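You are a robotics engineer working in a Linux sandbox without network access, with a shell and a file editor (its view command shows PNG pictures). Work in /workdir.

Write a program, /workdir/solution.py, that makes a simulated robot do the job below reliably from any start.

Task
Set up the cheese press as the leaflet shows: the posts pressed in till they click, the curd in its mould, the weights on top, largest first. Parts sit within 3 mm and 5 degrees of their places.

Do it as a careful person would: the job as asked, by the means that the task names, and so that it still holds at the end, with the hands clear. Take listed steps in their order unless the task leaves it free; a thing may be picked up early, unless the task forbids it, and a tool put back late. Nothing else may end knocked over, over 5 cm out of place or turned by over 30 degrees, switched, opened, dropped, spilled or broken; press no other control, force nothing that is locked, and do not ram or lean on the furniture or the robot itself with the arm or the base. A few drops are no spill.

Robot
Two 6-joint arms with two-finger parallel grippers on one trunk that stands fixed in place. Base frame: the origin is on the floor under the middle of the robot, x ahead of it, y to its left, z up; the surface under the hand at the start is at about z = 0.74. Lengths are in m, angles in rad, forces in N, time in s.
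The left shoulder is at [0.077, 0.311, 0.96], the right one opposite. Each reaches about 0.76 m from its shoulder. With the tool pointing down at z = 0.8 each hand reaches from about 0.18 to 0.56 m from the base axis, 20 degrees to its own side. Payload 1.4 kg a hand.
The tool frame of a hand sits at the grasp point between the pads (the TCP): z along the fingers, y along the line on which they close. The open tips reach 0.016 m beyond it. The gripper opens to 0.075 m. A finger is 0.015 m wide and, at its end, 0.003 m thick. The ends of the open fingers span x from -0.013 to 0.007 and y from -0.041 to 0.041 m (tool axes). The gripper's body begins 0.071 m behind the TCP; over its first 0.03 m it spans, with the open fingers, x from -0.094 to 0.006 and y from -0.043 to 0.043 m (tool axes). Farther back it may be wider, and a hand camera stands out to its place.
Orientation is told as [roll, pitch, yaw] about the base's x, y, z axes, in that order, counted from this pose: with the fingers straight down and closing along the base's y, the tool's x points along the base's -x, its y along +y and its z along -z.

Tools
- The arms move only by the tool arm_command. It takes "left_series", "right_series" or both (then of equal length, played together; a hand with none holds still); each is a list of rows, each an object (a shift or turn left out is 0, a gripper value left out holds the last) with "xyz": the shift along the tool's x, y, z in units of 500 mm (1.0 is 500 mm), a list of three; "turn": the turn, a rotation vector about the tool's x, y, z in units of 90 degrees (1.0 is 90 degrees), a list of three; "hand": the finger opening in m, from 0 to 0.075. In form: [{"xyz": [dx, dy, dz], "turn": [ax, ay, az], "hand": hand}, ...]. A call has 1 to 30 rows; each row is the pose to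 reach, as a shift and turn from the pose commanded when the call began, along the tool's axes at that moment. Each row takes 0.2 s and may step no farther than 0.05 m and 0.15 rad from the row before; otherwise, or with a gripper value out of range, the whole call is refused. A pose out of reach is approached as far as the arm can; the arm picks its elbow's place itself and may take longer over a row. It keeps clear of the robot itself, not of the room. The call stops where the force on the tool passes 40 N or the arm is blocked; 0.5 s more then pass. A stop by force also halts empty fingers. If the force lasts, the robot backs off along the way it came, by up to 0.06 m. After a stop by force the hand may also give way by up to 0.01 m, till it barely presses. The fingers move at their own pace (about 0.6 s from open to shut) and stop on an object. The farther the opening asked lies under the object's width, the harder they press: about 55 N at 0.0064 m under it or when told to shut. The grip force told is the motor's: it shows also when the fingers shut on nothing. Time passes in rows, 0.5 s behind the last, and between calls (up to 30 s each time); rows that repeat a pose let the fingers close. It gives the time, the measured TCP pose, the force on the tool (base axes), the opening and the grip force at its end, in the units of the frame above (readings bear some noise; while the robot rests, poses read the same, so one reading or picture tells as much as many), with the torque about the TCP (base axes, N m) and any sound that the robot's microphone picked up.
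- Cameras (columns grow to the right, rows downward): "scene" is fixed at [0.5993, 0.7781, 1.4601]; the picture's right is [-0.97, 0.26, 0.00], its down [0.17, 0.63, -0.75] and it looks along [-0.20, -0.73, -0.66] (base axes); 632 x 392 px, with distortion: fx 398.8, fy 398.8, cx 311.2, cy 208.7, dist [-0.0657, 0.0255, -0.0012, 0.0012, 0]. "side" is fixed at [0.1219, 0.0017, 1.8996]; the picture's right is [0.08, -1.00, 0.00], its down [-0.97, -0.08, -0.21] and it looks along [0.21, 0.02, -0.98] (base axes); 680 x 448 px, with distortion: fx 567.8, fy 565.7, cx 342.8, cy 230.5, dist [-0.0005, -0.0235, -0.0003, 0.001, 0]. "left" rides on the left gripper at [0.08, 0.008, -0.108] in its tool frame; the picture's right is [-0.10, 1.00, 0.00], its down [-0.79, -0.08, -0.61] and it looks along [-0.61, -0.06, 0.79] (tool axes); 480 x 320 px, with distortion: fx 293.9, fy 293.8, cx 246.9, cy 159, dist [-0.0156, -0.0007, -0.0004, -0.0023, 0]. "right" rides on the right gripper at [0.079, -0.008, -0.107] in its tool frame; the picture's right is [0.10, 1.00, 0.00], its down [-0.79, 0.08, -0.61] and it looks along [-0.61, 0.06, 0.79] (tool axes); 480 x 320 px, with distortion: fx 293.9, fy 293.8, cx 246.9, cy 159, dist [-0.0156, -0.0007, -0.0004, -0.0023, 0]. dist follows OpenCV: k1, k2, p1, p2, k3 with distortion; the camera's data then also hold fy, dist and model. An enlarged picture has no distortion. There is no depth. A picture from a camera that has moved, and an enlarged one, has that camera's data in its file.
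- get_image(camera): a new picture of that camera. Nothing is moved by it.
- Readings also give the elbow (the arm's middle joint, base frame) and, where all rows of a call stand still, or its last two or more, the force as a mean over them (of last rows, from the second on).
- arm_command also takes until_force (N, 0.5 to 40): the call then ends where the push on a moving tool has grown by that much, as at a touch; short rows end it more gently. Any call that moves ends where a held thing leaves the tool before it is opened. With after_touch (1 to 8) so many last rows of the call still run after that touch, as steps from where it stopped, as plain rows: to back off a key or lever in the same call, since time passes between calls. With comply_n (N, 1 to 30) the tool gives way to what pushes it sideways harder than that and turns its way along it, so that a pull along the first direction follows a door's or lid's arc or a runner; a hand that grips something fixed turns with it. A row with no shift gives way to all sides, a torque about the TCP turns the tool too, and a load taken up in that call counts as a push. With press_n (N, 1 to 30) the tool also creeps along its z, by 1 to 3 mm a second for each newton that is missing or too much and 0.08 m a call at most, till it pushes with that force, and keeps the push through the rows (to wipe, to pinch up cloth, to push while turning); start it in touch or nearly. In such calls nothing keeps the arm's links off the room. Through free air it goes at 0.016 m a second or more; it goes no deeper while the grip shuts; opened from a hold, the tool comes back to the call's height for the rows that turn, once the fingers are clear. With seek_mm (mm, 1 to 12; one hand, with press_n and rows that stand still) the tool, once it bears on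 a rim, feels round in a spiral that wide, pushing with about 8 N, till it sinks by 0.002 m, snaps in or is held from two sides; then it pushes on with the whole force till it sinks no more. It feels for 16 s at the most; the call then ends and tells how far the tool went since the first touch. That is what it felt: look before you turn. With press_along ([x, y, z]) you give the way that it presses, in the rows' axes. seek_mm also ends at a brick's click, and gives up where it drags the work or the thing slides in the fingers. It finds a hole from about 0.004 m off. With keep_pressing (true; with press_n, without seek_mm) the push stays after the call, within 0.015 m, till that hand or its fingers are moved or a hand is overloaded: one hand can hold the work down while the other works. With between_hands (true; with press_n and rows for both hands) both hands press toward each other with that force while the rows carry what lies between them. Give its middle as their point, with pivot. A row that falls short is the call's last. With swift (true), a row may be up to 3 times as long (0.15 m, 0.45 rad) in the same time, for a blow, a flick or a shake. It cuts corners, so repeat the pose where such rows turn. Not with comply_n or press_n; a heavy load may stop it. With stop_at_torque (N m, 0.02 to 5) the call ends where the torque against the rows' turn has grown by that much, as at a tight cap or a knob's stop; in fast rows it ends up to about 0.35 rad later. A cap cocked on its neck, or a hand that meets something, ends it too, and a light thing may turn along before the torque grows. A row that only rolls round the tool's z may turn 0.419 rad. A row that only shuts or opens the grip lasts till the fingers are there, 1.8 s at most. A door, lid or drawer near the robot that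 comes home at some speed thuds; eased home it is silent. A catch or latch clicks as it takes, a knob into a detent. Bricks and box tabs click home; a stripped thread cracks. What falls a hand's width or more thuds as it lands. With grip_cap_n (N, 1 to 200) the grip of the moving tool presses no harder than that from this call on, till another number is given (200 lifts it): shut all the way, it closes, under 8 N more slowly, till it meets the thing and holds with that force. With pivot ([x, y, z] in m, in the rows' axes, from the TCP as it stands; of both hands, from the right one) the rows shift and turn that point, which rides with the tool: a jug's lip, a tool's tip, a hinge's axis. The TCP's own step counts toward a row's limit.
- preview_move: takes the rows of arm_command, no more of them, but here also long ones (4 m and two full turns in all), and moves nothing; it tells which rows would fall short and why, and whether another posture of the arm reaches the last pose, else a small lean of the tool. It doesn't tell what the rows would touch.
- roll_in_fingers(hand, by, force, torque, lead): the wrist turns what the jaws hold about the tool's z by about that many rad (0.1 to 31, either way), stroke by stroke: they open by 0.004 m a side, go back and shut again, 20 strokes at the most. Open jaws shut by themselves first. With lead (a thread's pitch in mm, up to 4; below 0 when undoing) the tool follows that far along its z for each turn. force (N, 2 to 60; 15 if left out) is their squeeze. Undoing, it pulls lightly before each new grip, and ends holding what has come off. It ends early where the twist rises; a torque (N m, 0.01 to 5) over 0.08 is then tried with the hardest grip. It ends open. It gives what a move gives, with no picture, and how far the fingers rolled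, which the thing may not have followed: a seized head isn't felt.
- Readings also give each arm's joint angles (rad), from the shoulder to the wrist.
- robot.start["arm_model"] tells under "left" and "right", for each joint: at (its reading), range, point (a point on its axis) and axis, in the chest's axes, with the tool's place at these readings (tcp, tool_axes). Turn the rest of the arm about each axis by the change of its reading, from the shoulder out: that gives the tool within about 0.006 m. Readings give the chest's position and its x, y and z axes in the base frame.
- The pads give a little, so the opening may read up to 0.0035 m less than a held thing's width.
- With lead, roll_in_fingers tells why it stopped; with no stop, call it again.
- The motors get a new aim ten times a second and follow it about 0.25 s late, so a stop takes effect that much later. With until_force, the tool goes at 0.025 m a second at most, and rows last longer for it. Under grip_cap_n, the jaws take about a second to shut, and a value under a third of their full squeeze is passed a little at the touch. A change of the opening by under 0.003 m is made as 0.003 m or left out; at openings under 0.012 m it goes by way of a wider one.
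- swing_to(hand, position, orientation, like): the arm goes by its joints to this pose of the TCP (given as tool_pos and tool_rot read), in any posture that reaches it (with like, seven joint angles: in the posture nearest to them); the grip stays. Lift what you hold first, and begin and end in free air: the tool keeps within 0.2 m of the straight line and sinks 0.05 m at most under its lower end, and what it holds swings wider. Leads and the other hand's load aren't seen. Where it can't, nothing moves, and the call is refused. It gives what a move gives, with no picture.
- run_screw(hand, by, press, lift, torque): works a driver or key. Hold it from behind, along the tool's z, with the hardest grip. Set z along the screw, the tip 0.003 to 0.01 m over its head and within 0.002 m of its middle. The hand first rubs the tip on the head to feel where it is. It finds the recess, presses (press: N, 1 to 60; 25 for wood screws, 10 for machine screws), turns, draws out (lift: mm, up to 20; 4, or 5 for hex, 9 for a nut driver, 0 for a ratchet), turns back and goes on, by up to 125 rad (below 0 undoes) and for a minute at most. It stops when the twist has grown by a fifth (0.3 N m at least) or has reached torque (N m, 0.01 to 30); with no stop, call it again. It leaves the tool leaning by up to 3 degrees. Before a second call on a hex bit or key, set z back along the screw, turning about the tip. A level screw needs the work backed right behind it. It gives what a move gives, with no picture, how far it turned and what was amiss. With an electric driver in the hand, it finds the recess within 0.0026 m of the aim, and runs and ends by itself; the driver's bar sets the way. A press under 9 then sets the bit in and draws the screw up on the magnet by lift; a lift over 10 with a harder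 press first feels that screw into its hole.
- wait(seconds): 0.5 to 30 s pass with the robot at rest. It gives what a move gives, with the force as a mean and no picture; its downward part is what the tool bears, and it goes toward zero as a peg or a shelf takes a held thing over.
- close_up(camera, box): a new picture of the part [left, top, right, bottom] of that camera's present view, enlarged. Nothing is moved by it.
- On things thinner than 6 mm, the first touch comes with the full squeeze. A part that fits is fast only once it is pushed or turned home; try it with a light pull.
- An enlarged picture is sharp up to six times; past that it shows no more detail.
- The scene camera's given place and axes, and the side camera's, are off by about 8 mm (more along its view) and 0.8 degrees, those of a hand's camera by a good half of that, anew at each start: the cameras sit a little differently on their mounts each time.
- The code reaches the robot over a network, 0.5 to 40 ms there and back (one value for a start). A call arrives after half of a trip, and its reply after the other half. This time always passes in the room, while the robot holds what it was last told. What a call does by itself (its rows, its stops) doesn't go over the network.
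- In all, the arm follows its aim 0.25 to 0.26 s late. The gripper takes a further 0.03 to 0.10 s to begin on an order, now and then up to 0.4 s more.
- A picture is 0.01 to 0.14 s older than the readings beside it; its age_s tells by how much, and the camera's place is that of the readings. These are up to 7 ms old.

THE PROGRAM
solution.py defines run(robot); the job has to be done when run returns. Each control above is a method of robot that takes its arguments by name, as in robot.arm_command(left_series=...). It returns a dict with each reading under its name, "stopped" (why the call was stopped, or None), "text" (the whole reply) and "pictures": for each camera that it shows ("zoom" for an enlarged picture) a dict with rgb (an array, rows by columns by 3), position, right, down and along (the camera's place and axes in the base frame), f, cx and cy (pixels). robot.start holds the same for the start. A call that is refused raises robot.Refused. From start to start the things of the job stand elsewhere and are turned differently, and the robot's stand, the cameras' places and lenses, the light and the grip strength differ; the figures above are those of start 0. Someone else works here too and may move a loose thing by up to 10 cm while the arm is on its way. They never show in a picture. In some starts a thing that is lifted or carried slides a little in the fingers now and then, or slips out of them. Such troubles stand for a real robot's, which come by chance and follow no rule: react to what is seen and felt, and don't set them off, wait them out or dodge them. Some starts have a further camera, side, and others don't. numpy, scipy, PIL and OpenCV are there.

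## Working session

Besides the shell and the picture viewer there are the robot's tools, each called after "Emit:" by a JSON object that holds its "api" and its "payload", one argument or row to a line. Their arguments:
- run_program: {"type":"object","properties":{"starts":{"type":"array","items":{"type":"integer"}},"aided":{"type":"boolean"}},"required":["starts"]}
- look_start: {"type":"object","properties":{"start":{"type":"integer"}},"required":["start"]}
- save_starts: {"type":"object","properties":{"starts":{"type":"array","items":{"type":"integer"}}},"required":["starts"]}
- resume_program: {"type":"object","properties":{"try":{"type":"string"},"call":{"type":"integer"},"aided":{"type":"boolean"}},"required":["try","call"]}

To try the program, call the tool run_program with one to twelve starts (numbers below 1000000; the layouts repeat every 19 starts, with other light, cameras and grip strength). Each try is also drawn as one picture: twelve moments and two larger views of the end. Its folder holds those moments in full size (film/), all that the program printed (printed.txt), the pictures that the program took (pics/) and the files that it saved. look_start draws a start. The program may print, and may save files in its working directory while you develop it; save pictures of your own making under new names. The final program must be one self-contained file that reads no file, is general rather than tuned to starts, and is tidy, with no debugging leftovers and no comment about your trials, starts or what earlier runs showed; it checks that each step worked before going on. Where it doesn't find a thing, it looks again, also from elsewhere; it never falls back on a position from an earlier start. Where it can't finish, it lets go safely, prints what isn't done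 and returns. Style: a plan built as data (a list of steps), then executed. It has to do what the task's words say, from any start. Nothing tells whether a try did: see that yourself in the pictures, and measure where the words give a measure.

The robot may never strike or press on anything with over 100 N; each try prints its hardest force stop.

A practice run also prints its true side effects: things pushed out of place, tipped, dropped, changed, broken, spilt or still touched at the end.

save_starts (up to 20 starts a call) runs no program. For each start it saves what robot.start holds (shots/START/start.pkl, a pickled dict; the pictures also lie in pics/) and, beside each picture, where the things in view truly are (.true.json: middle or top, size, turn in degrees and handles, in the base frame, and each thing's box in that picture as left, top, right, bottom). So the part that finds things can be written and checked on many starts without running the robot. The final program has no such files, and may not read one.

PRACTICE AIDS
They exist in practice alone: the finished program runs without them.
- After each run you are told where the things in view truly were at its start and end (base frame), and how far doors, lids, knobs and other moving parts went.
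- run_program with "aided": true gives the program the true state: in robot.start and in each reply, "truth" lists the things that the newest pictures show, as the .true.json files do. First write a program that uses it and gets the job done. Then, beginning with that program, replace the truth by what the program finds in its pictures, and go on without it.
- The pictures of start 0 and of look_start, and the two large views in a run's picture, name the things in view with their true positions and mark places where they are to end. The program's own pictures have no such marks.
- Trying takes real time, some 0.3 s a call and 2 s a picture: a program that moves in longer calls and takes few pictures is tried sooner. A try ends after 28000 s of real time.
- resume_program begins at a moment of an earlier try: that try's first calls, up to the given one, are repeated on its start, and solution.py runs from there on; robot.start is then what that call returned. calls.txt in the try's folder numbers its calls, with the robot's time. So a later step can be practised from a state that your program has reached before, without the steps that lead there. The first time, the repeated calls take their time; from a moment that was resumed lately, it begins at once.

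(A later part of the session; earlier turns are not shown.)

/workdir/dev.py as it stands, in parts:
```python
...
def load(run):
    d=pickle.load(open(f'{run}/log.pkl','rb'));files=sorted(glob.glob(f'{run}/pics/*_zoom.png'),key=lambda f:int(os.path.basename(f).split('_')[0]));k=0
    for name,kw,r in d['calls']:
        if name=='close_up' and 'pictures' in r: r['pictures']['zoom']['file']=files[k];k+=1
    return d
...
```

```bash
cd /workdir; cat src/c_parts.py src/d_kinematics.py src/e_vision.py
```

```text
# ---------------------------------------------------------------- the press and the hand

def bored(radius, height, bore):
    """A ring with chamfered edges."""
    return Lathe([(bore, 2), (10, 0), (radius - 0.8, 0), (radius, 0.8), (radius, height - 0.8),
                  (radius - 0.8, height), (10, height), (bore, height - 2), (bore, 2)], creases=(5, 7))


TABLE, BOARD = 0.74, 0.749
HOLES = [(x, y) for x in (-82, 82) for y in (-52, 52)]
RACK_HOLES = [(0, y) for y in (-90, -30, 30, 90)]

BASE = Slab(210, 150, 35, [(0, 0, 49)] + [(x, y, 6.7) for x, y in HOLES])
DISH = Lathe([(0, 0), (46.5, 0), (47.5, 1), (47.5, 22), (45, 22), (45, 4), (34.5, 4), (34.5, 10), (32.4, 10),
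              (30.25, 4), (0, 4)], creases=(3, 4, 7, 8))
MOULD = Lathe([(0, 0), (29.5, 0), (29.5, 56), (27.9, 56), (27.9, 2), (0, 2)], creases=(2, 3))
CURD = Lathe([(0, 0), (22.5, 0), (24.5, 4), (25, 12), (25, 25), (24.5, 33), (22.5, 37), (0, 37)])
FOLLOWER = Lathe([(0, 0), (25.5, 0), (25.5, 7), (8, 7), (8, 22.5), (6, 26.5), (0, 26.5)], creases=(2, 5))
PUSHER = bored(20, 32, 8.7)
POST = Lathe([(0, 0), (5.5, 0), (6.5, 2), (6.5, 24.9), (7, 25), (7, 127), (5.8, 134), (3.5, 139), (0, 139)], creases=(7,))
PEG = Lathe([(0, 0), (7, 0), (7, 78), (4.5, 86), (0, 86)], creases=(3,))
PLATE = Group((Slab(200, 140, 14, [(x, y, 8.5) for x, y in HOLES]), (0, 0, 0)), (PEG, (0, 0, 14)))
LARGE, MIDDLE, SMALL = (bored(radius, 26.3, 7.9) for radius in (29, 25, 21))
RACK = Slab(30, 220, 22)

# Colours as a picture's tones give them: green, log(red / green), log(blue / green); and how far each may be off.
BLACK = (135, 0, 0), (35, 0.05, 0.05)
COLOURS = {DISH: ((115, -0.3, 0.24), (35, 0.13, 0.1)), MOULD: ((205, 0, -0.01), (45, 0.05, 0.05)),
           CURD: ((240, 0.02, -0.13), (35, 0.05, 0.05)), FOLLOWER: ((245, 0, -0.01), (35, 0.05, 0.05)),
           PUSHER: ((145, 0.11, -0.08), (25, 0.06, 0.05)), LARGE: BLACK, MIDDLE: BLACK, SMALL: BLACK}

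PLATFORM = Thing(box((-100, 170), (-435, 435), (790, 855)), np.eye(4))

# A finger's cross-sections in the tool frame: z, the x of its far edge, its thickness. Its near face is at x = 7.
FINGER = [(16, -7, 2.3), (6, -13, 3.6), (-5, -22, 5.6), (-15, -31, 7.9), (-25, -41, 12.1), (-35, -51, 16.3),
          (-46, -64, 20), (-56, -90, 23), (-68, -92, 23)]

# The edges of the open fingers that their own camera sees against the room.
OPEN_FINGERS = Wire(*(line for side in (-1, 1) for line in (
    [(7, side * (37.5 + out), z) for z, out in ((12, 2.5), (8, 3.5), (2, 4.6), (-12, 7.1), (-19, 9.6), (-35, 16.3))],
    [(x, side * 37.5, z) for x, z in ((-6.4, 9), (-9.9, 5), (-14.6, 0), (-18.7, -6), (-27.7, -20))])))


@lru_cache(maxsize=None)
def hand_shape(opening_mm):
    pieces = [box((-94, 6), (-50, 50), (-101, -71)), box((-78, -10), (-32, 32), (-200, -101)),
              box((-10, 60), (-8, 8), (-124, -114))]
    for side, (first, last) in itertools.product((-1, 1), ((0, 3), (2, 6), (5, 9))):
        pieces.append(Convex([(x, side * (opening_mm / 2 + out), z) for z, far, thickness in FINGER[first:last]
                              for x, out in ((7, 0), (7, thickness), (far, 0), (far, thickness))]))
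    return Group(*((piece, (0, 0, 0)) for piece in pieces))


@lru_cache(maxsize=None)
def hand_balls(opening_mm):
    """Balls (x, y, z, radius) that fill the fingers, the gripper's body, the wrist and, last, the camera."""
    balls = []
    for side, (z, far, thickness) in itertools.product((-1, 1), FINGER):
        radius = thickness / 2
        for x in np.linspace(far + radius, 7 - radius, 2 + int((7 - far) / (thickness + 8))):
            balls.append((x, side * (opening_mm / 2 + radius), min(z, 16 - radius), radius))
    balls += [(x, y, -86, 15) for x in np.linspace(-79, -7, 5) for y in np.linspace(-36, 36, 5)]
    balls += [(-44, 0, z, 40) for z in (-125, -165)]
    balls += [(x, 0, -118, 10) for x in (5, 25, 45, 65)] + [(86, 0, -114, 22)]
    return np.array(balls) * MM


# ---------------------------------------------------------------- kinematics
# Joint angles: swivel, shoulder, elbow, wrist pitch, wrist yaw, roll.

SHOULDER_OFFSET, UPPER_ARM, FOREARM, WRIST_LINK = 0.02, 0.264, 0.25224, 0.074
FOREARM_BEND = 0.24017
WRIST_TO_TCP = np.array([0.044, 0, 0.1663])
FINGERS_DOWN = np.diag([-1.0, 1, -1])
JOINT_RANGE = np.array([(-2.5, 2.5), (-1.53, 2.05), (0.45, 3.05), (-1.535, 1.535), (-1.535, 1.535), (-2.059, 2.059)])


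def forward(axis, q):
    """The tool's pose and the places of shoulder, elbow, forearm's end and wrist, for an arm on this swivel axis."""
    swivel, shoulder, elbow, wrist, yaw, roll = np.moveaxis(q, -1, 0)
    pitch = shoulder + elbow + wrist - np.pi
    outward = np.stack([np.cos(swivel), np.sin(swivel), 0 * swivel], -1)
    chain = [axis + SHOULDER_OFFSET * outward]
    for length, angle in ((UPPER_ARM, shoulder), (FOREARM, shoulder + elbow - FOREARM_BEND), (-WRIST_LINK, pitch)):
        chain.append(chain[-1] + length * (np.sin(angle)[..., None] * outward + np.cos(angle)[..., None] * Z))
    axes = about(Z, swivel) @ about(Y, pitch) @ about(X, yaw) @ about(Z, roll) @ FINGERS_DOWN
    return pose(chain[-1] + axes @ WRIST_TO_TCP, axes), np.stack(chain, -2)


def backward(axis, T):
    """The joint angles for a pose of the tool. The elbow is straight where the pose is too far."""
    wrist = T[..., :3, 3] - T[..., :3, :3] @ WRIST_TO_TCP - axis
    swivel = np.arctan2(wrist[..., 1], wrist[..., 0])
    M = about(Z, -swivel) @ T[..., :3, :3] @ FINGERS_DOWN
    pitch = np.arctan2(M[..., 0, 2], M[..., 2, 2])
    out = norm(wrist[..., :2]) - SHOULDER_OFFSET + WRIST_LINK * np.sin(pitch)
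    up = wrist[..., 2] + WRIST_LINK * np.cos(pitch)
    bend = np.arccos(np.clip((out ** 2 + up ** 2 - UPPER_ARM ** 2 - FOREARM ** 2) / (2 * UPPER_ARM * FOREARM), -1, 1))
    shoulder = np.arctan2(out, up) - np.arctan2(FOREARM * np.sin(bend), UPPER_ARM + FOREARM * np.cos(bend))
    elbow = bend + FOREARM_BEND
    return np.stack([swivel, shoulder, elbow, pitch + np.pi - shoulder - elbow,
                     -np.arcsin(np.clip(M[..., 1, 2], -1, 1)), np.arctan2(M[..., 1, 0], M[..., 1, 1])], -1)


def pointing(heading, tilt):
    """The tool's axes with the fingers tilted from straight down toward a heading."""
    return about(Z, heading) @ about(Y, -tilt) @ FINGERS_DOWN


def sagged(q, errors):
    """The true joint angles at these readings; errors holds six offsets and the wrist's give under the hand."""
    pitch = q[..., 1:4].sum(-1) - np.pi
    return q + errors[:6] - np.multiply.outer(np.sin(pitch) * errors[6], np.eye(6)[3])


# ---------------------------------------------------------------- fitting outlines to pictures

class View:
    """An undistorted picture with the pose of its camera, and the hand that carries the camera."""

    def __init__(self, picture):
        self.rgb = picture['rgb']
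        self.focal, self.centre = picture['f'], np.array([picture['cx'], picture['cy']])
        axes = Rotation.from_matrix(np.c_[picture['right'], picture['down'], picture['along']]).as_matrix()
        self.pose = pose(picture['position'], axes)
        self.tones = cv2.GaussianBlur(np.sqrt(self.rgb.astype(np.float32) + 8) * 16, (0, 0), 0.8)
        self.joints = self.hand = self.mount = None

    @property
    def place(self):
        return self.pose[:3, 3]

    def project(self, points):
        local = apply(inv(self.pose), points)
        return local[..., :2] / np.maximum(local[..., 2:], 1e-3) * self.focal + self.centre

    def scale(self, point):
        """Pixels to a metre at a point."""
        return self.focal / max((point - self.place) @ self.pose[:3, 2], 0.03)

    def on_level(self, pixels, height):
        rays = np.c_[(pixels - self.centre) / self.focal, np.ones(len(pixels))] @ self.pose[:3, :3].T
        return self.place + rays * (height - self.place[2]) / np.minimum(rays[:, 2:], -0.05)

    def sample(self, image, pixels):
        pixels = pixels.astype(np.float32)
        return cv2.remap(image, pixels[..., 0], pixels[..., 1], cv2.INTER_LINEAR, borderMode=cv2.BORDER_REPLICATE)

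    def sees(self, points, others=()):
        pixels = self.project(points)
        seen = ((pixels > 4) & (pixels < np.array(self.rgb.shape[1::-1]) - 5)).all(1)
        blocks = [(thing, 0.7 * MM) for thing in others]
        if self.hand:
            blocks.append((Thing(self.hand, self.pose @ inv(self.mount)), 1.5 * MM))
        return seen & unhidden(points, self.place, blocks, seen)


def unhidden(points, eye, blocks, asked):
    """Which of the points asked for are behind none of the blocks: things, each grown by a margin."""
    free = asked.copy()
    way = points - eye
    for thing, margin in blocks:
        towards = thing.middle - eye
        nearest = way * np.clip(way @ towards / (way * way).sum(1), 0, 1)[:, None]
        close = np.flatnonzero(free & (norm(nearest - towards) < thing.shape.size + margin))
        if len(close):
            back = inv(thing.pose)
            free[close] = ~thing.shape.hides(apply(back, points[close]), apply(back, eye), margin)
    return free


def outline(thing, view, others=()):
    """Points on a thing's visible edges (in its own frame), their pixels, and the edges' normals in the picture."""
    eye = apply(inv(thing.pose), view.place)
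    points, tangents = thing.shape.edges(eye, 6 / view.scale(thing.middle))
    shown = view.sees(apply(thing.pose, points), [other for other in others if other is not thing])
    shown[shown] = ~thing.shape.hides(points[shown], eye, -0.1 * MM)
    points, tangents = points[shown], tangents[shown]
    pixels = view.project(apply(thing.pose, points))
    along = view.project(apply(thing.pose, points + 0.1 * MM * tangents)) - pixels
    return points, pixels, along[:, ::-1] * [-1, 1] / (norm(along)[:, None] + 1e-12)


def crossings(view, pixels, normals, reach):
    """Along each normal, the offsets and strengths of the picture's edges that run across it."""
    offsets = np.arange(-reach - 2, reach + 3)
    across = pixels[:, None] + offsets[:, None] * normals[:, None]
    left, middle, right = (view.sample(view.tones, across + side * normals[:, None, ::-1] * [1, -1])
                           for side in (-1.5, 0, 1.5))
    mean = (left + middle + right) / 3
    slope = norm(mean[:, 2:] - mean[:, :-2]) / 2
    before, at, after = slope[:, :-2], slope[:, 1:-1], slope[:, 2:]
    strength = at - norm(left - right)[:, 2:-2] / 3
    peak = (at >= before) & (at > after) & (strength > 0.8)
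    exact = offsets[2:-2] + peak * 0.5 * (before - after) / np.minimum(before - 2 * at + after, -1e-6)
    return exact, strength * peak


@dataclass
class Freedom:
    """Things and views that may move together, by about sigma along and round the axes of a frame."""
    members: list
    frame: np.ndarray
    sigma: np.ndarray


@dataclass
class Match:
    found: dict              # for each thing and view, the edge points that were found and that were looked for
    information: np.ndarray  # the inverse covariance of the freedoms

    def count(self, thing, views=None):
        counts = [count for (t, view), count in self.found.items() if t is thing and (not views or view in views)]
        return np.sum(counts + [(0, 0)], axis=0)

    def quality(self, thing, views=None):
        found, sought = self.count(thing, views)
        return found / (sought + 5)


def fit(things, views, freedoms, others=(), reach=5 * MM):
    """Move the members of the freedoms till the things' outlines lie on the edges in the views."""
    others = set(things) | set(others)
    weights = np.concatenate([freedom.sigma for freedom in freedoms]) ** -2.0
    moved = np.zeros(len(weights))
    widths = [reach]
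    while widths[-1] > 0.35 * MM:
        widths.append(widths[-1] / 1.6)
    for width in widths:
        traces = []
        for thing, view in itertools.product(things, views):
            points, pixels, normals = outline(thing, view, others)
            if len(points):
                blur = max(1.2, width * view.scale(thing.middle))
                traces.append((thing, view, points, pixels, normals, blur,
                               *crossings(view, pixels, normals, int(2 * blur + 2))))
        for _ in range(3):
            information, pull, found = np.diag(weights), -weights * moved, {}
            for thing, view, points, pixels, normals, blur, offsets, strengths in traces:
                world = apply(thing.pose, points)
                local = apply(inv(view.pose), world)
                misses = offsets - ((view.project(world) - pixels) * normals).sum(1)[:, None]
                best = (strengths / (strengths + 6) * np.exp(-0.5 * (misses / blur) ** 2)).argmax(1)
                miss, strength = (values[np.arange(len(best)), best] for values in (misses, strengths))
                trust = strength / (strength + 4) * np.clip(1 - (miss / 2 / blur) ** 2, 0, 1) ** 2 / blur ** 2
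                shift = np.c_[normals, -(normals * local[:, :2]).sum(1) / local[:, 2]] * view.focal / local[:, 2:]
                shift = shift @ view.pose[:3, :3].T
                slopes = np.zeros((len(points), len(freedoms), 6))
                for i, freedom in enumerate(freedoms):
                    sign = (thing in freedom.members) - (view in freedom.members)
                    if sign:
                        axes, origin = freedom.frame[:3, :3], freedom.frame[:3, 3]
                        slopes[:, i] = sign * np.c_[shift @ axes, np.cross(world - origin, shift) @ axes]
                slopes = slopes.reshape(len(points), -1)
                information += slopes.T @ (slopes * trust[:, None])
                pull += slopes.T @ (trust * miss)
                found[thing, view] = ((np.abs(miss) < 1.1 * blur) & (strength > 1.2)).sum(), len(points)
            change = np.linalg.solve(information, pull)
            moved += change
            for freedom, step in zip(freedoms, change.reshape(-1, 6)):
                motion = freedom.frame @ pose(step[:3], turn(step[3:])) @ inv(freedom.frame)
                freedom.frame = motion @ freedom.frame
                for member in freedom.members:
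                    member.pose = motion @ member.pose
    return Match(found, information)


def loose(thing, shift, angle):
    """The freedom of one thing about its middle, along the room's axes."""
    return Freedom([thing], pose(thing.middle), spread(shift, angle))


def slide(thing, view, others=(), reach=15 * MM):
    """The shift across a view, within reach, that lays a thing's outline best on the picture's edges."""
    points, pixels, normals = outline(thing, view, others)
    if len(points) < 10:
        return np.zeros(3)
    scale = view.scale(thing.middle)
    step = max(1.5, reach * scale / 14)
    steps = np.arange(-reach * scale // step, reach * scale // step + 1) * step
    shifts = np.stack(np.meshgrid(steps, steps), -1).reshape(-1, 2)
    smooth = cv2.GaussianBlur(view.tones, (0, 0), 0.6 * step)
    gx, gy = (view.sample(cv2.Sobel(smooth, -1, *order, scale=step / 16), pixels[:, None] + shifts)
              for order in ((1, 0), (0, 1)))
    nx, ny = normals.T[..., None, None]
    strength = np.maximum(norm(gx * nx + gy * ny) - 2 * norm(gx * ny - gy * nx), 0)
    score = (strength / (strength + 3)).mean(0) * (1 - 0.1 * (norm(shifts) / (reach * scale)) ** 2)
    return view.pose[:3, :2] @ shifts[score.argmax()] / scale
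```

```bash
cd /workdir; cat src/f_arm.py src/h_calibrate.py
```

```text
# ---------------------------------------------------------------- an arm

PICTURE = np.array([480, 320])
OPEN = 0.075


class Arm:
    """Poses that go in and out of an arm are true ones: its readings and commands pass through its calibration."""

    def __init__(self, robot, side):
        self.robot, self.side = robot, side
        self.outward = 1 if side == 'left' else -1
        self.axis = np.array(robot.start['chest position']) + [0.06, 0.3 * self.outward, 0]
        self.take(robot.start)
        self.aim = self.reading
        self.lens = View(robot.start['pictures'][side])
        self.told_mount = self.mount = inv(self.reading) @ self.lens.pose
        self.errors = np.zeros(7)   # of the joints, see sagged
        self.stand = np.eye(4)      # from where the arm is said to stand to where it does
        self.drift = np.eye(4)      # what pictures near the press have added to the calibration
        self.lead = np.zeros(6)     # how far the joints' commands run ahead to make up for friction and load
        self.held = None            # the thing in the fingers
        self.grip = None            # its pose in the tool frame

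    def take(self, reply):
        self.reply = reply
        axes = Rotation.from_euler('xyz', reply[f'{self.side}_tool_rot']).as_matrix() @ FINGERS_DOWN
        self.reading = pose(reply[f'{self.side}_tool_pos'], axes)
        self.opening = reply[f'{self.side}_gripper_width']

    @property
    def tool(self):
        return self.tool_at(backward(self.axis, self.reading))

    @property
    def hand(self):
        return Thing(hand_shape(round(self.opening / MM)), self.tool)

    def tool_at(self, joints):
        return self.drift @ self.stand @ forward(self.axis, sagged(joints, self.errors))[0]

    def joints_for(self, T):
        return sagged(backward(self.axis, inv(self.drift @ self.stand) @ T), -self.errors)

    def leeway(self, T):
        """How far the joint nearest to a limit is from it; below zero where the pose is out of reach."""
        joints = self.joints_for(T)
        return np.minimum(joints - JOINT_RANGE[:, 0], JOINT_RANGE[:, 1] - joints).min(-1)

    def bearing(self, place):
        return np.arctan2(place[..., 1] - self.axis[1], place[..., 0] - self.axis[0])

    def station(self, radius, bearing, roll, tilt, height=1.0):
        """A pose about the shoulder. Bearing and roll are in degrees toward the arm's own side."""
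        bearing, roll = self.outward * bearing * DEG, self.outward * roll * DEG
        place = self.axis * [1, 1, 0] + [radius * np.cos(bearing), radius * np.sin(bearing), height]
        return pose(place, pointing(bearing + roll, tilt * DEG))

    def viewpoint(self, target, distance, heading, tilt):
        """The tool's pose that has the target in the part of the picture that is free of the fingers."""
        ray = self.mount[:3, :3] @ [0, -0.21, 0.978]
        axes = pointing(heading, tilt)
        back = self.mount[:3, 3] + np.multiply.outer(distance, ray)
        return pose(target - (axes @ back[..., None])[..., 0], axes)

    def command(self, aims, **options):
        """Play poses as rows. Tell whether all of them were reached without a stop."""
        for first in range(0, len(aims), 30):
            steps = inv(self.aim) @ aims[first:first + 30]
            turns = Rotation.from_matrix(steps[:, :3, :3]).as_rotvec()
            rows = [{'xyz': (step[:3, 3] / 0.5).tolist(), 'turn': (turned / (np.pi / 2)).tolist()}
                    for step, turned in zip(steps, turns)]
            self.take(self.robot.arm_command(**{f'{self.side}_series': rows}, **options))
            if self.reply['stopped'] or any('out of reach' in key for key in self.reply):
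                self.aim, self.lead = self.reading, np.zeros(6)
                return False
            self.aim = self.aim @ steps[-1]
        return True

    def move(self, *goals, pace=1.0, **options):
        """Go through the goals: straight where the tool hardly turns, else by the joints."""
        aims = [self.aim]
        for goal in goals:
            start, end = aims[-1], forward(self.axis, self.joints_for(goal) + self.lead)[0]
            probe = self.between(start, end, np.linspace(0, 1, 13))
            hops = np.array([gap(b, a) for a, b in zip(probe, probe[1:])])
            swept = np.abs(np.diff(backward(self.axis, probe), axis=0)).max()
            length = 12 * max(norm(hops[:, :3]).max() / 0.04, norm(hops[:, 3:]).max() / 0.12, swept / 0.14) / pace
            for count in itertools.count(1):
                speeds = np.minimum(0.3 * np.minimum(np.arange(1, count + 1), np.arange(count, 0, -1)), 1)
                if speeds.sum() >= length:
                    break
            aims.extend(self.between(start, end, np.cumsum(speeds) / speeds.sum()))
        return self.command(np.array(aims[1:]), **options)

    def between(self, start, end, shares):
        change = gap(end, start)
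        if norm(change[3:]) < 0.15 and norm(change[:2]) < 0.06:
            steps = np.outer(shares, change)
            return pose(start[:3, 3] + steps[:, :3], turn(steps[:, 3:]) @ start[:3, :3])
        first, last = backward(self.axis, start), backward(self.axis, end)
        return forward(self.axis, first + np.outer(shares, last - first))[0]

    def settle(self, goal, tolerance, point=(0, 0, 0), tries=6):
        """Lead the joints till a point of the tool reads within the tolerance of its goal; give what is left."""
        for left in range(tries, -1, -1):
            miss = norm(apply(goal, point) - apply(self.tool, point))
            if miss < tolerance or not left:
                return miss
            self.lead = np.clip(self.lead + self.joints_for(goal) - backward(self.axis, self.reading), -0.06, 0.06)
            self.move(goal)

    def set_fingers(self, opening, **options):
        rows = [{'hand': float(np.clip(opening, 0, OPEN))}]
        self.take(self.robot.arm_command(**{f'{self.side}_series': rows}, **options))

    def look(self, points=None):
        """A picture from the hand's camera: all of its view, or enlarged to hold the points."""
        middle, size = PICTURE / 2, 1.0
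        if points is not None:
            self.lens.pose = self.tool @ self.mount
            pixels = np.clip(self.lens.project(points), 0, PICTURE)
            size = np.clip(((np.ptp(pixels, axis=0) + 24) / PICTURE).max(), 0.25, 1)
            middle = np.clip((pixels.min(0) + pixels.max(0)) / 2, size * PICTURE / 2, PICTURE - size * PICTURE / 2)
        frame = np.r_[middle - size * PICTURE / 2, middle + size * PICTURE / 2].round().astype(int)
        view = View(self.robot.close_up(camera=self.side, box=frame.tolist())['pictures']['zoom'])
        view.joints = backward(self.axis, view.pose @ inv(self.told_mount))
        view.hand = self.hand.shape
        return self.locate(view)

    def locate(self, view):
        view.pose, view.mount = self.tool_at(view.joints) @ self.mount, self.mount
        return view


# ---------------------------------------------------------------- calibration

# How far off an arm's joints, its camera's mount and its stand are likely to be.
ARM_DOUBT = np.r_[np.array([0.3, 0.7, 0.8, 2.5, 2.5, 2.5, 0.3]) * DEG, spread(3.5, 0.35),
                  spread((10, 5, 3), (0.6, 0.9, 0.4))]


@dataclass
class Sighting:
    """Where a camera was seen to be: in the base's frame, or in the tool's frame if there are no joint angles."""
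    arm: Arm
    joints: np.ndarray
    camera: np.ndarray
    whitening: np.ndarray


def whitening(information, slop):
    return np.linalg.cholesky(inv(4 * inv(information) + np.diag(slop ** 2))).T


def sight_base(arm, view, expected):
    """Measure a camera's pose against the base, which is looked for as expected and then by its holes."""
    guesses = hole_patterns(view, BASE.height, TABLE + BASE.height)[:5]
    if expected is not None:
        guesses = [expected] + [T if T[:3, 0] @ expected[:3, 0] > 0 else T @ pose(axes=about(Z, np.pi)) for T in guesses]
    for guess, reach in itertools.product(guesses, (6 * MM, 14 * MM)):
        base = Thing(BASE, guess)
        base.pose = pose(slide(base, view, reach=2 * reach)) @ base.pose
        fit([base], [view], [loose(base, 15, 3)], [PLATFORM], reach)
        match = fit([base], [view], [Freedom([view], view.pose, spread(30, 5))], [PLATFORM], 1.5 * MM)
        camera = inv(base.pose) @ view.pose
        arm.locate(view)
        if match.quality(base) > 0.72 and match.count(base)[0] > 70:
            return Sighting(arm, view.joints, camera, whitening(match.information, spread(0.6, 0.08)))
    return None


def sight_fingers(arm, views):
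    """Measure a camera's pose against its own open fingers, in a blend of views that blurs all else."""
    view = copy.copy(views[0])
    view.tones, view.pose, view.hand = np.mean([view.tones for view in views], axis=0), arm.mount, None
    fingers = Thing(OPEN_FINGERS, np.eye(4))
    view.pose = pose(-slide(fingers, view, reach=8 * MM)) @ view.pose
    match = fit([fingers], [view], [Freedom([view], view.pose, spread(10, 0.5))], reach=2 * MM)
    if match.quality(fingers) < 0.6:
        return None
    return Sighting(arm, None, view.pose, whitening(match.information, spread(0.3, 0.05)))


def calibrate(arms, sightings):
    """Set the arms' joint errors and camera mounts so that they agree with the sightings; give the base's pose."""
    def adopt(values):
        for arm, own in zip(arms, values[3:].reshape(len(arms), -1)):
            arm.errors, arm.mount = own[:7], nudged(arm.told_mount, own[7:13])
            arm.stand = nudged(pose(arm.axis), own[13:]) @ pose(-arm.axis)
        return pose([*values[:2], TABLE], about(Z, values[2]))

    def misses(values):
        base, cameras = adopt(values), []
        for arm in arms:
            joints = np.reshape([s.joints for s in sightings if s.arm is arm and s.joints is not None], (-1, 6))
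            tools = iter(inv(base) @ arm.tool_at(joints) if len(joints) else ())
            cameras += [(s, arm.mount if s.joints is None else next(tools) @ arm.mount) for s in sightings if s.arm is arm]
        offs = np.array([inv(s.camera) @ camera for s, camera in cameras])
        offs = np.c_[offs[:, :3, 3], Rotation.from_matrix(offs[:, :3, :3]).as_rotvec()]
        seen = np.array([s.whitening @ off for (s, _), off in zip(cameras, offs)])
        return np.r_[(seen / (1 + (norm(seen)[:, None] / 6) ** 2) ** 0.25).ravel(), values[3:] / doubts[3:]]

    first = sightings[0]
    base = first.arm.tool_at(first.joints) @ first.arm.mount @ inv(first.camera)
    doubts = np.r_[0.01, 0.01, 0.03, np.tile(ARM_DOUBT, len(arms))]
    start = np.concatenate([[*base[:2, 3], np.arctan2(base[1, 0], base[0, 0])]]
                           + [np.r_[arm.errors, gap(arm.mount, arm.told_mount),
                                    gap(arm.stand @ pose(arm.axis), pose(arm.axis))] for arm in arms])
    return adopt(least_squares(misses, start, x_scale=doubts, ftol=1e-4, max_nfev=30).x)
```

```bash
cd /workdir; cat src/g_find.py; cat dev.py; cat devlog.py; cat exp1.py
```

```text
# ---------------------------------------------------------------- finding things

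def peaks(image, apart, count, least):
    """The pixels (column, row) of an image's highest local maxima."""
    rows, columns = np.nonzero((image >= cv2.dilate(image, np.ones((apart, apart)))) & (image > least))
    return np.c_[columns, rows][np.argsort(-image[rows, columns])[:count]]


def holes_in_wood(view):
    """The pixels of small dark spots in light wood."""
    tones = cv2.GaussianBlur(view.tones, (0, 0), 1.2)
    width = int(view.focal / 26) * 2 + 1
    around = cv2.morphologyEx(tones, cv2.MORPH_CLOSE, cv2.getStructuringElement(cv2.MORPH_ELLIPSE, (width, width)))
    wooden = around[..., 0] > 1.05 * around[..., 2]
    depth = cv2.GaussianBlur(1 - tones[..., 1] / around[..., 1], (0, 0), width / 10)
    return peaks(depth * wooden, width, 25, 0.1).astype(float)


def hole_patterns(view, height, level):
    """Rough poses of a slab of this height whose top, at this level, would have three or four of its holes on spots."""
    spots = view.on_level(holes_in_wood(view), level)[:, :2] @ [1, 1j]
    holes = np.array(HOLES) @ [1, 1j] * MM
    found = {}
    for first, second in itertools.permutations(spots, 2):
        stretch = (second - first) / (holes[1] - holes[0])
        if not 0.8 < abs(stretch) < 1.25:
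            continue
        misses = np.abs(first + (holes - holes[0])[:, None] * stretch - spots)
        hit = misses.min(1) < 0.03
        if hit.sum() >= 3:
            chosen = misses.argmin(1)[hit]
            spin, middle = np.polyfit(holes[hit], spots[chosen], 1)
            T = pose([middle.real, middle.imag, level - height], about(Z, np.angle(spin)))
            found[frozenset(chosen)] = np.minimum(misses.min(1), 0.02).sum(), T
    return [T for _, T in sorted(found.values(), key=lambda entry: entry[0])]


CELL = 2.5 * MM
GRID = np.stack(np.meshgrid(np.arange(0.14, 0.78, CELL), np.arange(-0.68, 0.72, CELL)), -1)


def on_grid(level):
    return np.dstack([GRID, np.full(GRID.shape[:2], level)])


def shifted(image, shift):
    """An image of the grid whose cells show what lies this far from them."""
    matrix = np.c_[np.eye(2), -np.asarray(shift) / CELL]
    return cv2.warpAffine(image, matrix, image.shape[1::-1])


def in_sight(view, level, others):
    """Which cells of the grid a view sees at a level, judged on a coarser grid."""
    coarse = on_grid(level)[::4, ::4]
    seen = view.sees(coarse.reshape(-1, 3), others).reshape(coarse.shape[:2])
    return cv2.resize(seen.astype(np.float32), GRID.shape[1::-1], interpolation=cv2.INTER_NEAREST)


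def likeness(tones, shape):
    """How much each of these tones is the colour of a shape, from 0 to 1."""
    colour, tolerance = np.array(COLOURS[shape], np.float32)
    red, green, blue = np.moveaxis(tones, -1, 0)
    features = np.stack([green, np.log(red / green), np.log(blue / green)], -1)
    return 1 / (1 + (((features - colour) / tolerance) ** 2).sum(-1) / 2) ** 2


def colour_match(thing, views, others):
    """The likeness of the pixels that a thing covers."""
    points = apply(thing.pose, thing.shape.skin * [0.6, 0.6, 0.7] + Z * 0.15 * thing.shape.height)
    if thing.shape is FOLLOWER:
        points = apply(thing.pose, circle(0.017, 0.005, 24)[0])
    others = [other for other in others if other is not thing]
    tones = [view.sample(view.tones, view.project(points)[None])[0][view.sees(points, others)] for view in views]
    tones = np.concatenate(tones)
    return np.median(likeness(tones, thing.shape)) if len(tones) else 0


def round_spots(shape, views, others, level):
    """Places where the views show a patch of a shape's colour at this level, ringed by edges at about its radius."""
    radius, total, weight = shape.radius, 0, 0.3
    disc = cv2.getStructuringElement(cv2.MORPH_ELLIPSE, (int(0.7 * radius / CELL) * 2 + 1,) * 2)
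    play = cv2.getStructuringElement(cv2.MORPH_ELLIPSE, (5, 5))
    for view in views:
        seen = in_sight(view, level, others)
        tones = view.sample(view.tones, view.project(on_grid(level)))
        gx, gy = (cv2.Sobel(tones, -1, *order, scale=1 / 8) for order in ((1, 0), (0, 1)))
        ring = 0
        for x, y, _ in circle(1, 0, 16)[0][:8]:
            edge = np.maximum(norm(gx * x + gy * y) - norm(gx * y - gy * x), 0)
            edge = cv2.dilate(edge / (edge + 4), play) * seen
            ring = ring + (shifted(edge, (radius * x, radius * y)) + shifted(edge, (-radius * x, -radius * y))) / 16
        patch = cv2.filter2D(likeness(tones, shape) * seen, -1, disc / disc.sum())
        share = cv2.blur(seen, (int(2 * radius / CELL),) * 2) ** 2 / (1 + (norm(GRID - view.place[:2]) / 0.3) ** 4)
        total, weight = total + share * patch * ring ** 2, weight + share
    score = cv2.GaussianBlur(total / weight, (0, 0), 1.2)
    return [GRID[row, column] for column, row in peaks(score, int(radius / CELL) * 2 + 1, 5, 0.01)]


def best_views(views, thing, others, count=4):
    """The views that show most of a thing."""
    shown = [len(outline(thing, view, others)[0]) for view in views]
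    return [views[i] for i in np.argsort(shown)[::-1][:count] if shown[i] >= 20]


def fit_from(starts, shape, views, others, shift, reach, enough=0.88):
    """Fit a shape from each of some poses; give the best thing and its quality."""
    best = 0, None
    for start in starts:
        thing, copies = Thing(shape, start), [copy.copy(view) for view in views]
        play = [Freedom([view], view.pose, spread(1, 0.15)) for view in copies[1:]]
        match = fit([thing], copies, [loose(thing, shift, 7)] + play, others, reach)
        best = max(best, (match.quality(thing), thing), key=lambda entry: entry[0])
        if best[0] > enough:
            break
    return best


def leanings(T, shape, angle, count=6):
    """A pose, and the same leant by an angle to all sides about the shape's middle."""
    middle = pose(apply(T, shape.middle))
    return [T] + [middle @ pose(axes=turn(way * angle)) @ inv(middle) @ T for way in circle(1, 0, count)[0]]


def find_round(shape, views, others):
    """A round part that stands or leans somewhere on the table."""
    rim = 0.007 if shape is FOLLOWER else shape.height
    best = 0.4, None
    for spot in round_spots(shape, views, others, BOARD - 0.003 + rim):
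        guess = Thing(shape, pose([*spot, BOARD - 0.003]))
        chosen = best_views(views, guess, others)
        if not chosen or overlaps(guess, others):
            continue
        quality, thing = fit_from(leanings(guess.pose, shape, 15 * DEG), shape, chosen, others, (6, 6, 4), 5 * MM)
        if quality > 0.55 and abs(thing.middle[2] - guess.middle[2]) < 0.014:
            best = max(best, (quality * colour_match(thing, chosen, others) ** 0.25, thing), key=lambda entry: entry[0])
        if best[0] > 0.8:
            break
    return best[1]


def overlaps(thing, others):
    return any(other.shape.distance(apply(inv(other.pose), thing.middle)) < 0.5 * min(thing.shape.radius, 0.02)
               for other in others if other.name)


def rod_support(views, others, level, way):
    """For each cell of the grid: how well the views show the two sides of a post whose middle is there."""
    middles, total, weight = on_grid(level), 0, 0.5
    for view in views:
        smooth = cv2.GaussianBlur(view.tones, (0, 0), 1.0)
        gx, gy = (cv2.Sobel(smooth, -1, *order, scale=1 / 8) for order in ((1, 0), (0, 1)))
        across = np.cross(middles - view.place, way)
        across *= POST.radius / norm(across)[..., None]
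        along = view.project(middles + 0.01 * way) - view.project(middles)
        tx, ty = np.moveaxis(along / (norm(along)[..., None] + 1e-9), -1, 0)[..., None].astype(np.float32)
        for distance in np.linspace(-0.045, 0.045, 5):
            centres = middles + distance * way
            seen = shifted(in_sight(view, centres[0, 0, 2], others), distance * way[:2])
            for side in (-1, 1):
                pixels = view.project(centres + side * across)
                x, y = view.sample(gx, pixels), view.sample(gy, pixels)
                edge = np.maximum(norm(x * ty - y * tx) - 3 * norm(x * tx + y * ty), 0)
                total, weight = total + seen * edge / (edge + 3) / 10, weight + seen / 10
    return cv2.GaussianBlur((total / weight).astype(np.float32), (0, 0), 0.8)


def find_rack(views, others):
    """The rack and its four posts."""
    support = rod_support(views, others, BOARD + 0.08, Z)
    holes = np.c_[RACK_HOLES, np.zeros(4)] * MM
    headings = np.arange(-14, 15) * DEG
    scores = np.array([sum(shifted(support, (about(Z, heading) @ hole)[:2]) for hole in holes) for heading in headings])
    for column, row in peaks(scores.max(0), 11, 4, 0.3):
        rack = Thing(RACK, pose([*GRID[row, column], BOARD], about(Z, headings[scores[:, row, column].argmax()])))
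        posts = [Thing(POST, rack.pose @ pose(hole)) for hole in holes]
        chosen = [copy.copy(view) for view in best_views(views, posts[1], others, 5)]
        freedoms = [Freedom([rack] + posts, rack.pose, spread((5, 5, 3), (0.5, 0.5, 2)))]
        freedoms += [Freedom([view], view.pose, spread(1, 0.15)) for view in chosen]
        match = fit(posts, chosen, freedoms, others + [rack], 3 * MM)
        if min(match.quality(post) for post in posts) > 0.5:
            return rack, posts
    return None


def find_plate(views, others):
    slab = PLATE.members[0][0]
    best = 0.6, None
    for view in views:
        for T in hole_patterns(view, slab.height, BOARD + slab.height)[:3]:
            chosen = best_views(views, Thing(PLATE, T), others)
            if chosen and not any(norm(other.place[:2] - T[:2, 3]) < 0.08 for other in others if other.shape is BASE):
                best = max(best, fit_from([T], PLATE, chosen, others, 6, 6 * MM), key=lambda entry: entry[0])
        if best[0] > 0.85:
            break
    return best[1]


import pickle,glob,os,numpy as np
from PIL import Image
from core import *
np.set_printoptions(precision=2,suppress=True,linewidth=190)
def load(run):
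    d=pickle.load(open(f'{run}/log.pkl','rb'));files=sorted(glob.glob(f'{run}/pics/*_zoom.png'),key=lambda f:int(os.path.basename(f).split('_')[0]));k=0
    for name,kw,r in d['calls']:
        if name=='close_up' and 'pictures' in r: r['pictures']['zoom']['file']=files[k];k+=1
    return d
def picture(r):
    p=dict(r['pictures']['zoom']);p['rgb']=np.array(Image.open(p['file']).convert('RGB'));return p
class Stub:
    def __init__(s,start): s.start=start
def views_of(d):
    arms={s:Arm(Stub(d['start']),s) for s in('left','right')};out={s:[] for s in arms}
    for name,kw,r in d['calls']:
        if name=='close_up':
            a=arms[kw['camera']];v=View(picture(r));v.joints=backward(a.axis,v.pose@inv(a.told_mount));v.hand=a.hand.shape;out[a.side].append(a.locate(v))
        elif 'left_tool_pos' in r:
            for a in arms.values(): a.take(r)
    return arms,out
def draw(view,things,others=(),scale=1,color=(255,0,255)):
    im=cv2.resize(view.rgb,None,fx=scale,fy=scale,interpolation=cv2.INTER_CUBIC)
    for t in things:
        for p in outline(t,view,list(others)+list(things))[1]: cv2.circle(im,tuple(np.round(((p+0.5)*scale-0.5)*16).astype(int).tolist()),12,color,-1,cv2.LINE_AA,4)
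    return im
def sheet(ims,cols,out='v/a.png',labels=None,scale=1):
    h=max(i.shape[0] for i in ims);w=max(i.shape[1] for i in ims)
    ims=[np.ascontiguousarray(np.pad(i,((0,h-i.shape[0]),(0,w-i.shape[1]),(0,0)))) for i in ims]
    if labels:
        for i,l in zip(ims,labels): cv2.putText(i,str(l),(3,14),0,0.45,(255,0,0),1,cv2.LINE_AA)
    ims+=[ims[0]*0]*(-len(ims)%cols)
    M=np.vstack([np.hstack(ims[i:i+cols]) for i in range(0,len(ims),cols)])
    Image.fromarray(cv2.resize(M,None,fx=scale,fy=scale,interpolation=cv2.INTER_AREA)).save('/workdir/'+out)
def true_thing(start,name,i=0):
    return [t for t in start['truth'] if name in t['name']][i]
def calibrated(run,cal=pickle.load(open('/workdir/cal.pkl','rb'))):
    d=load(run);arms,V=views_of(d);S,A,base=cal[run]
    for k,a in arms.items():
        a.errors,a.mount,a.stand=A[k]
        for v in V[k]: a.locate(v)
    b=true_thing(d['start'],'base');yaw=np.arctan2(base[1,0],base[0,0]);yaw+=np.radians((b['yaw']-np.degrees(yaw)+90)%180-90)
    d['toworld']=base@inv(pose([*b['centre'][:2],TABLE],about(Z,yaw)));d['base']=base
    return d,arms,V
RUNS=sorted(glob.glob('runs/00[67]_*'))
import pickle as _pickle, time as _time, traceback as _tb
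class Logged:
    def __init__(s, robot):
        s._r = robot; s.start = robot.start; s.Refused = robot.Refused; s.calls = []
    def __getattr__(s, name):
        f = getattr(s._r, name)
        def call(**kw):
            try: r = f(**kw)
            except s.Refused as e:
                s.calls.append((name, kw, {'refused': str(e)})); raise
            d = dict(r)
            if d.get('pictures'): d['pictures'] = {k: {a: b for a, b in p.items() if a != 'rgb'} for k, p in d['pictures'].items()}
            s.calls.append((name, kw, d)); return r
        return call
_run = run
def run(robot):
    r = Logged(robot); t = _time.time(); c = _time.process_time()
    try: _run(r)
    except Exception: print('CRASH', _tb.format_exc()[-1500:])
    finally:
        print('calls', len(r.calls), 'real', round(_time.time() - t), 'cpu', round(_time.process_time() - c))
        _pickle.dump({'start': r.start, 'calls': r.calls}, open('log.pkl', 'wb'))
SURVEY = [(0.21, 35, 0, 0), (0.32, 32, 0, 5), (0.33, 20, 0, 22), (0.33, -10, 0, 22), (0.33, -40, 0, 22), (0.32, -40, 0, 5),
          (0.32, -5, 0, 5), (0.21, -45, 0, 0), (0.21, -30, 80, 0), (0.21, 10, 75, 0)]
CAL = [(0.30, -70, 15), (0.38, -40, 35), (0.29, -10, 0), (0.36, 20, 25), (0.29, 75, 5), (0.36, 55, 35), (0.42, 0, 40), (0.27, 0, 15)]
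def run(robot):
    arms = [Arm(robot, s) for s in ('left', 'right')]
    b = [t for t in robot.start['truth'] if t['name'] == 'cheese press base'][0]
    target = np.array([*b['centre'][:2], 0.775])
    for a in arms: a.move(a.station(0.22, 35, 0, 0))
    for a in arms:
        for st in SURVEY:
            T = a.station(*st)
            if a.leeway(T) < 0: print('skip', st, a.leeway(T)); continue
            if not a.move(T): print('short', st)
            a.look()
        for d, roll, tilt in CAL:
            ds, ts = np.meshgrid(d + np.arange(0, 0.12, 0.01), tilt + np.arange(-10, 25, 2.5))
            Ts = a.viewpoint(target, ds.ravel(), a.bearing(target) + a.outward * roll * DEG + 0 * ts.ravel(), ts.ravel() * DEG)
            W = forward(a.axis, a.joints_for(Ts))[1]
            cam = apply(Ts, [[0.086, 0, -0.114]])[:, 0]
            u = np.clip(((cam - W[:, 0]) * (W[:, 1] - W[:, 0])).sum(1) / UPPER_ARM ** 2, 0, 1)
            free = norm(cam - W[:, 0] - u[:, None] * (W[:, 1] - W[:, 0]))
            cost = (ds.ravel() - d) / 0.01 + np.abs(ts.ravel() - tilt) / 3 + 1e3 * ((a.leeway(Ts) < 0.05) | (Ts[:, 2, 3] < 0.95) | (free < 0.1))
            if cost.min() > 500: print('no view', d, roll, tilt); continue
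            if not a.move(Ts[cost.argmin()]): print('short', d, roll, tilt)
            a.look()
        a.move(a.station(0.22, 35, 0, 0))
```

View /workdir/start0/pics/000_scene.png

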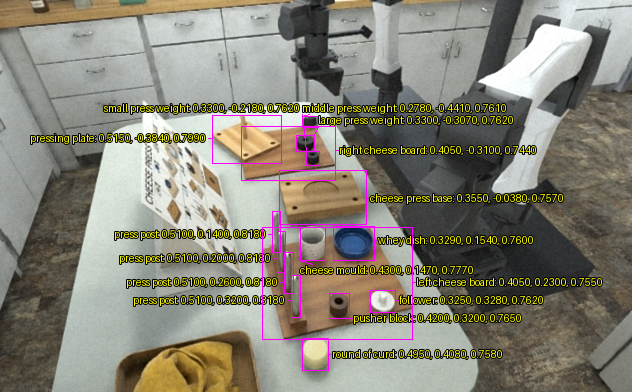

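```bash
cd /workdir; cat lay.py tfind.py tcal.py; ls runs; ls v; python -c "
import json
d=json.load(open('shots/0/pics/000_scene.true.json'))
for t in (d if isinstance(d,list) else d['things']): print(t)
"
```

```text
import json,pickle,numpy as np
def things(s):
    th={}
    for c in ['scene','side','left','right']:
        try: d=json.load(open(f'/workdir/shots/{s}/pics/000_{c}.true.json'))
        except FileNotFoundError: continue
        for t in d['things']: th[(t['name'],tuple(t['centre']))]=t
    return list(th.values())
from dev import *
import time,sys,multiprocessing as mp
cv2.setNumThreads(1)
NAMES={'dish':DISH,'mould':MOULD,'curd':CURD,'follower':FOLLOWER,'pusher':PUSHER,'large':LARGE,'middle':MIDDLE,'small':SMALL}
def one(run):
    d,arms,V=calibrated(run);line='';t0=time.time();others=[PLATFORM,Thing(BASE,d['base'],'base')];allv=V['left']+V['right']
    r=find_rack(V['left'][:10],others)
    if r:
        c=apply(d['toworld'],np.mean([true_thing(d['start'],'post',i)['centre'] for i in range(4)],0));line+=' rack %s'%((r[0].place-c)[:2]*1e3).round();others+=[r[0]]+r[1]
    else: line+=' NO RACK'
    t1=time.time()
    p=find_plate(V['right'][:10],others)
    if p: line+=' plate %s'%((p.place-apply(d['toworld'],true_thing(d['start'],'plate')['centre']))[:2]*1e3).round();others.append(p)
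    else: line+=' NO PLATE'
    t2=time.time()
    for n,sh in NAMES.items():
        t=true_thing(d['start'],n);side='right' if sh in(LARGE,MIDDLE,SMALL) else 'left'
        th=find_round(sh,V[side][:10],others)
        if th is None: line+=f' NO {n}';continue
        th.name=n;others.append(th);e=norm(th.middle-apply(d['toworld'],t['centre']))*1e3
        line+=f" {n[:3]} {e:.0f}/{abs(lean(th.pose)/DEG-t['tilt']):.0f}"+'!!'*int(e>9)
    return run[-2:]+line+' t %.0f %.0f %.0f'%(t1-t0,t2-t1,time.time()-t2)
with mp.Pool(2) as P:
    for l in P.map(one,RUNS): print(l)
from dev import *
import time,sys
out={};D=[];ims=[];MEAN={'left':[],'right':[]}
for run in sorted(glob.glob('runs/00[67]_*')):
    d=load(run);arms,V=views_of(d);t=time.time()
    S=[];base=None;msg=''
    for side,a in arms.items():
        for v in V[side][10:]+V[side][:10]:
            a.locate(v)
            if base is not None and len(outline(Thing(BASE,base),v,[PLATFORM])[0])<60: continue
            s=sight_base(a,v,base)
            if s: S.append(s);base=calibrate(list(arms.values()),S)
    for side,a in arms.items():
        f=sight_fingers(a,V[side]);m0=a.mount
        if f: 
            g=gap(inv(f.camera),inv(m0))*([1e3]*3+[57.3]*3);D.append(g);msg+=str(g)
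            v=copy.copy(V[side][0]);v.rgb=np.mean([x.rgb for x in V[side]],0).astype(np.uint8);v.hand=None;v.pose=f.camera
            ims.append(draw(v,[Thing(OPEN_FINGERS,np.eye(4))],scale=2)[200:500,160:800])
        else: msg+=' nofingers'
    b=true_thing(d['start'],'base');e=(base[:2,3]-b['centre'][:2])*1e3;ey=(np.degrees(np.arctan2(base[1,0],base[0,0]))-b['yaw']+90)%180-90
    print(run[-2:],len(S),'base err',e.round(),round(ey,1),'t %.1f'%(time.time()-t),msg)
    out[run]=([(s.arm.side,s.joints,s.camera,s.whitening) for s in S],{k:(a.errors,a.mount,a.stand) for k,a in arms.items()},base)
pickle.dump(out,open('cal.pkl','wb'))
print(np.mean(D,0),np.std(D,0));sheet(ims[:6],2)
002_start4
003_start0
004_start0
004_start1
004_start7
005_start0
006_start20
006_start21
006_start22
007_start23
007_start24
007_start25
007_start27
007_start28
007_start29
007_start30
007_start31
007_start34
007_start35
007_start36
007_start37
a.png
b.png
c.png
layouts.txt
scene_0.png
scene_12.png
scene_18.png
scene_6.png
side_0.png
side_12.png
side_18.png
side_6.png
{'name': 'cheese press base', 'centre': [0.355, -0.038, 0.757], 'size': [0.21, 0.15, 0.035], 'yaw': 177.0, 'tilt': 0, 'foot_top_z': [0.74, 0.775], 'box': [279, 170, 366, 224]}
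{'name': 'whey dish', 'centre': [0.329, 0.154, 0.76], 'size': [0.095, 0.095, 0.022], 'yaw': 76.0, 'tilt': 0, 'foot_top_z': [0.749, 0.771], 'box': [333, 226, 374, 260]}
{'name': 'cheese mould', 'centre': [0.43, 0.147, 0.777], 'size': [0.059, 0.059, 0.056], 'yaw': -90.0, 'tilt': 0, 'foot_top_z': [0.749, 0.805], 'box': [300, 227, 325, 260]}
{'name': 'round of curd', 'centre': [0.495, 0.408, 0.758], 'size': [0.05, 0.05, 0.037], 'yaw': 69.0, 'tilt': 0, 'foot_top_z': [0.74, 0.777], 'box': [302, 338, 328, 370]}
{'name': 'follower', 'centre': [0.325, 0.328, 0.762], 'size': [0.051, 0.051, 0.027], 'yaw': -54.0, 'tilt': 0, 'foot_top_z': [0.749, 0.776], 'box': [370, 290, 395, 312]}
{'name': 'pusher block', 'centre': [0.42, 0.32, 0.765], 'size': [0.04, 0.038, 0.032], 'yaw': -103.0, 'tilt': 0, 'foot_top_z': [0.749, 0.781], 'box': [329, 293, 349, 318]}
{'name': 'pressing plate', 'centre': [0.515, -0.384, 0.799], 'size': [0.2, 0.14, 0.1], 'yaw': 116.0, 'tilt': 0, 'foot_top_z': [0.749, 0.849], 'box': [212, 115, 281, 163]}
{'name': 'large press weight', 'centre': [0.33, -0.307, 0.762], 'size': [0.058, 0.058, 0.026], 'yaw': -90.0, 'tilt': 0, 'foot_top_z': [0.749, 0.775], 'box': [296, 135, 314, 151]}
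{'name': 'middle press weight', 'centre': [0.278, -0.441, 0.761], 'size': [0.05, 0.05, 0.027], 'yaw': 25.0, 'tilt': 19, 'foot_top_z': [0.737, 0.785], 'box': [302, 116, 317, 127]}
{'name': 'small press weight', 'centre': [0.33, -0.218, 0.762], 'size': [0.042, 0.042, 0.027], 'yaw': -90.0, 'tilt': 0, 'foot_top_z': [0.749, 0.776], 'box': [306, 151, 319, 165]}
{'name': 'press post', 'centre': [0.51, 0.32, 0.818], 'size': [0.014, 0.014, 0.139], 'yaw': -90.0, 'tilt': 0, 'foot_top_z': [0.749, 0.888], 'box': [291, 275, 300, 317]}
{'name': 'press post', 'centre': [0.51, 0.26, 0.818], 'size': [0.014, 0.014, 0.139], 'yaw': -90.0, 'tilt': 0, 'foot_top_z': [0.749, 0.888], 'box': [284, 252, 293, 293]}
{'name': 'press post', 'centre': [0.51, 0.2, 0.818], 'size': [0.014, 0.014, 0.139], 'yaw': -90.0, 'tilt': 0, 'foot_top_z': [0.749, 0.888], 'box': [277, 231, 285, 272]}
{'name': 'press post', 'centre': [0.51, 0.14, 0.818], 'size': [0.014, 0.014, 0.139], 'yaw': -90.0, 'tilt': 0, 'foot_top_z': [0.749, 0.888], 'box': [272, 211, 280, 252]}
{'name': 'right cheese board', 'centre': [0.405, -0.31, 0.744], 'size': [0.25, 0.28, 0.009], 'yaw': -90.0, 'tilt': 0, 'foot_top_z': [0.74, 0.749], 'box': [241, 126, 335, 180]}
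{'name': 'left cheese board', 'centre': [0.405, 0.23, 0.755], 'size': [0.25, 0.28, 0.031], 'yaw': -90.0, 'tilt': 0, 'foot_top_z': [0.74, 0.771], 'box': [262, 227, 412, 339]}
```

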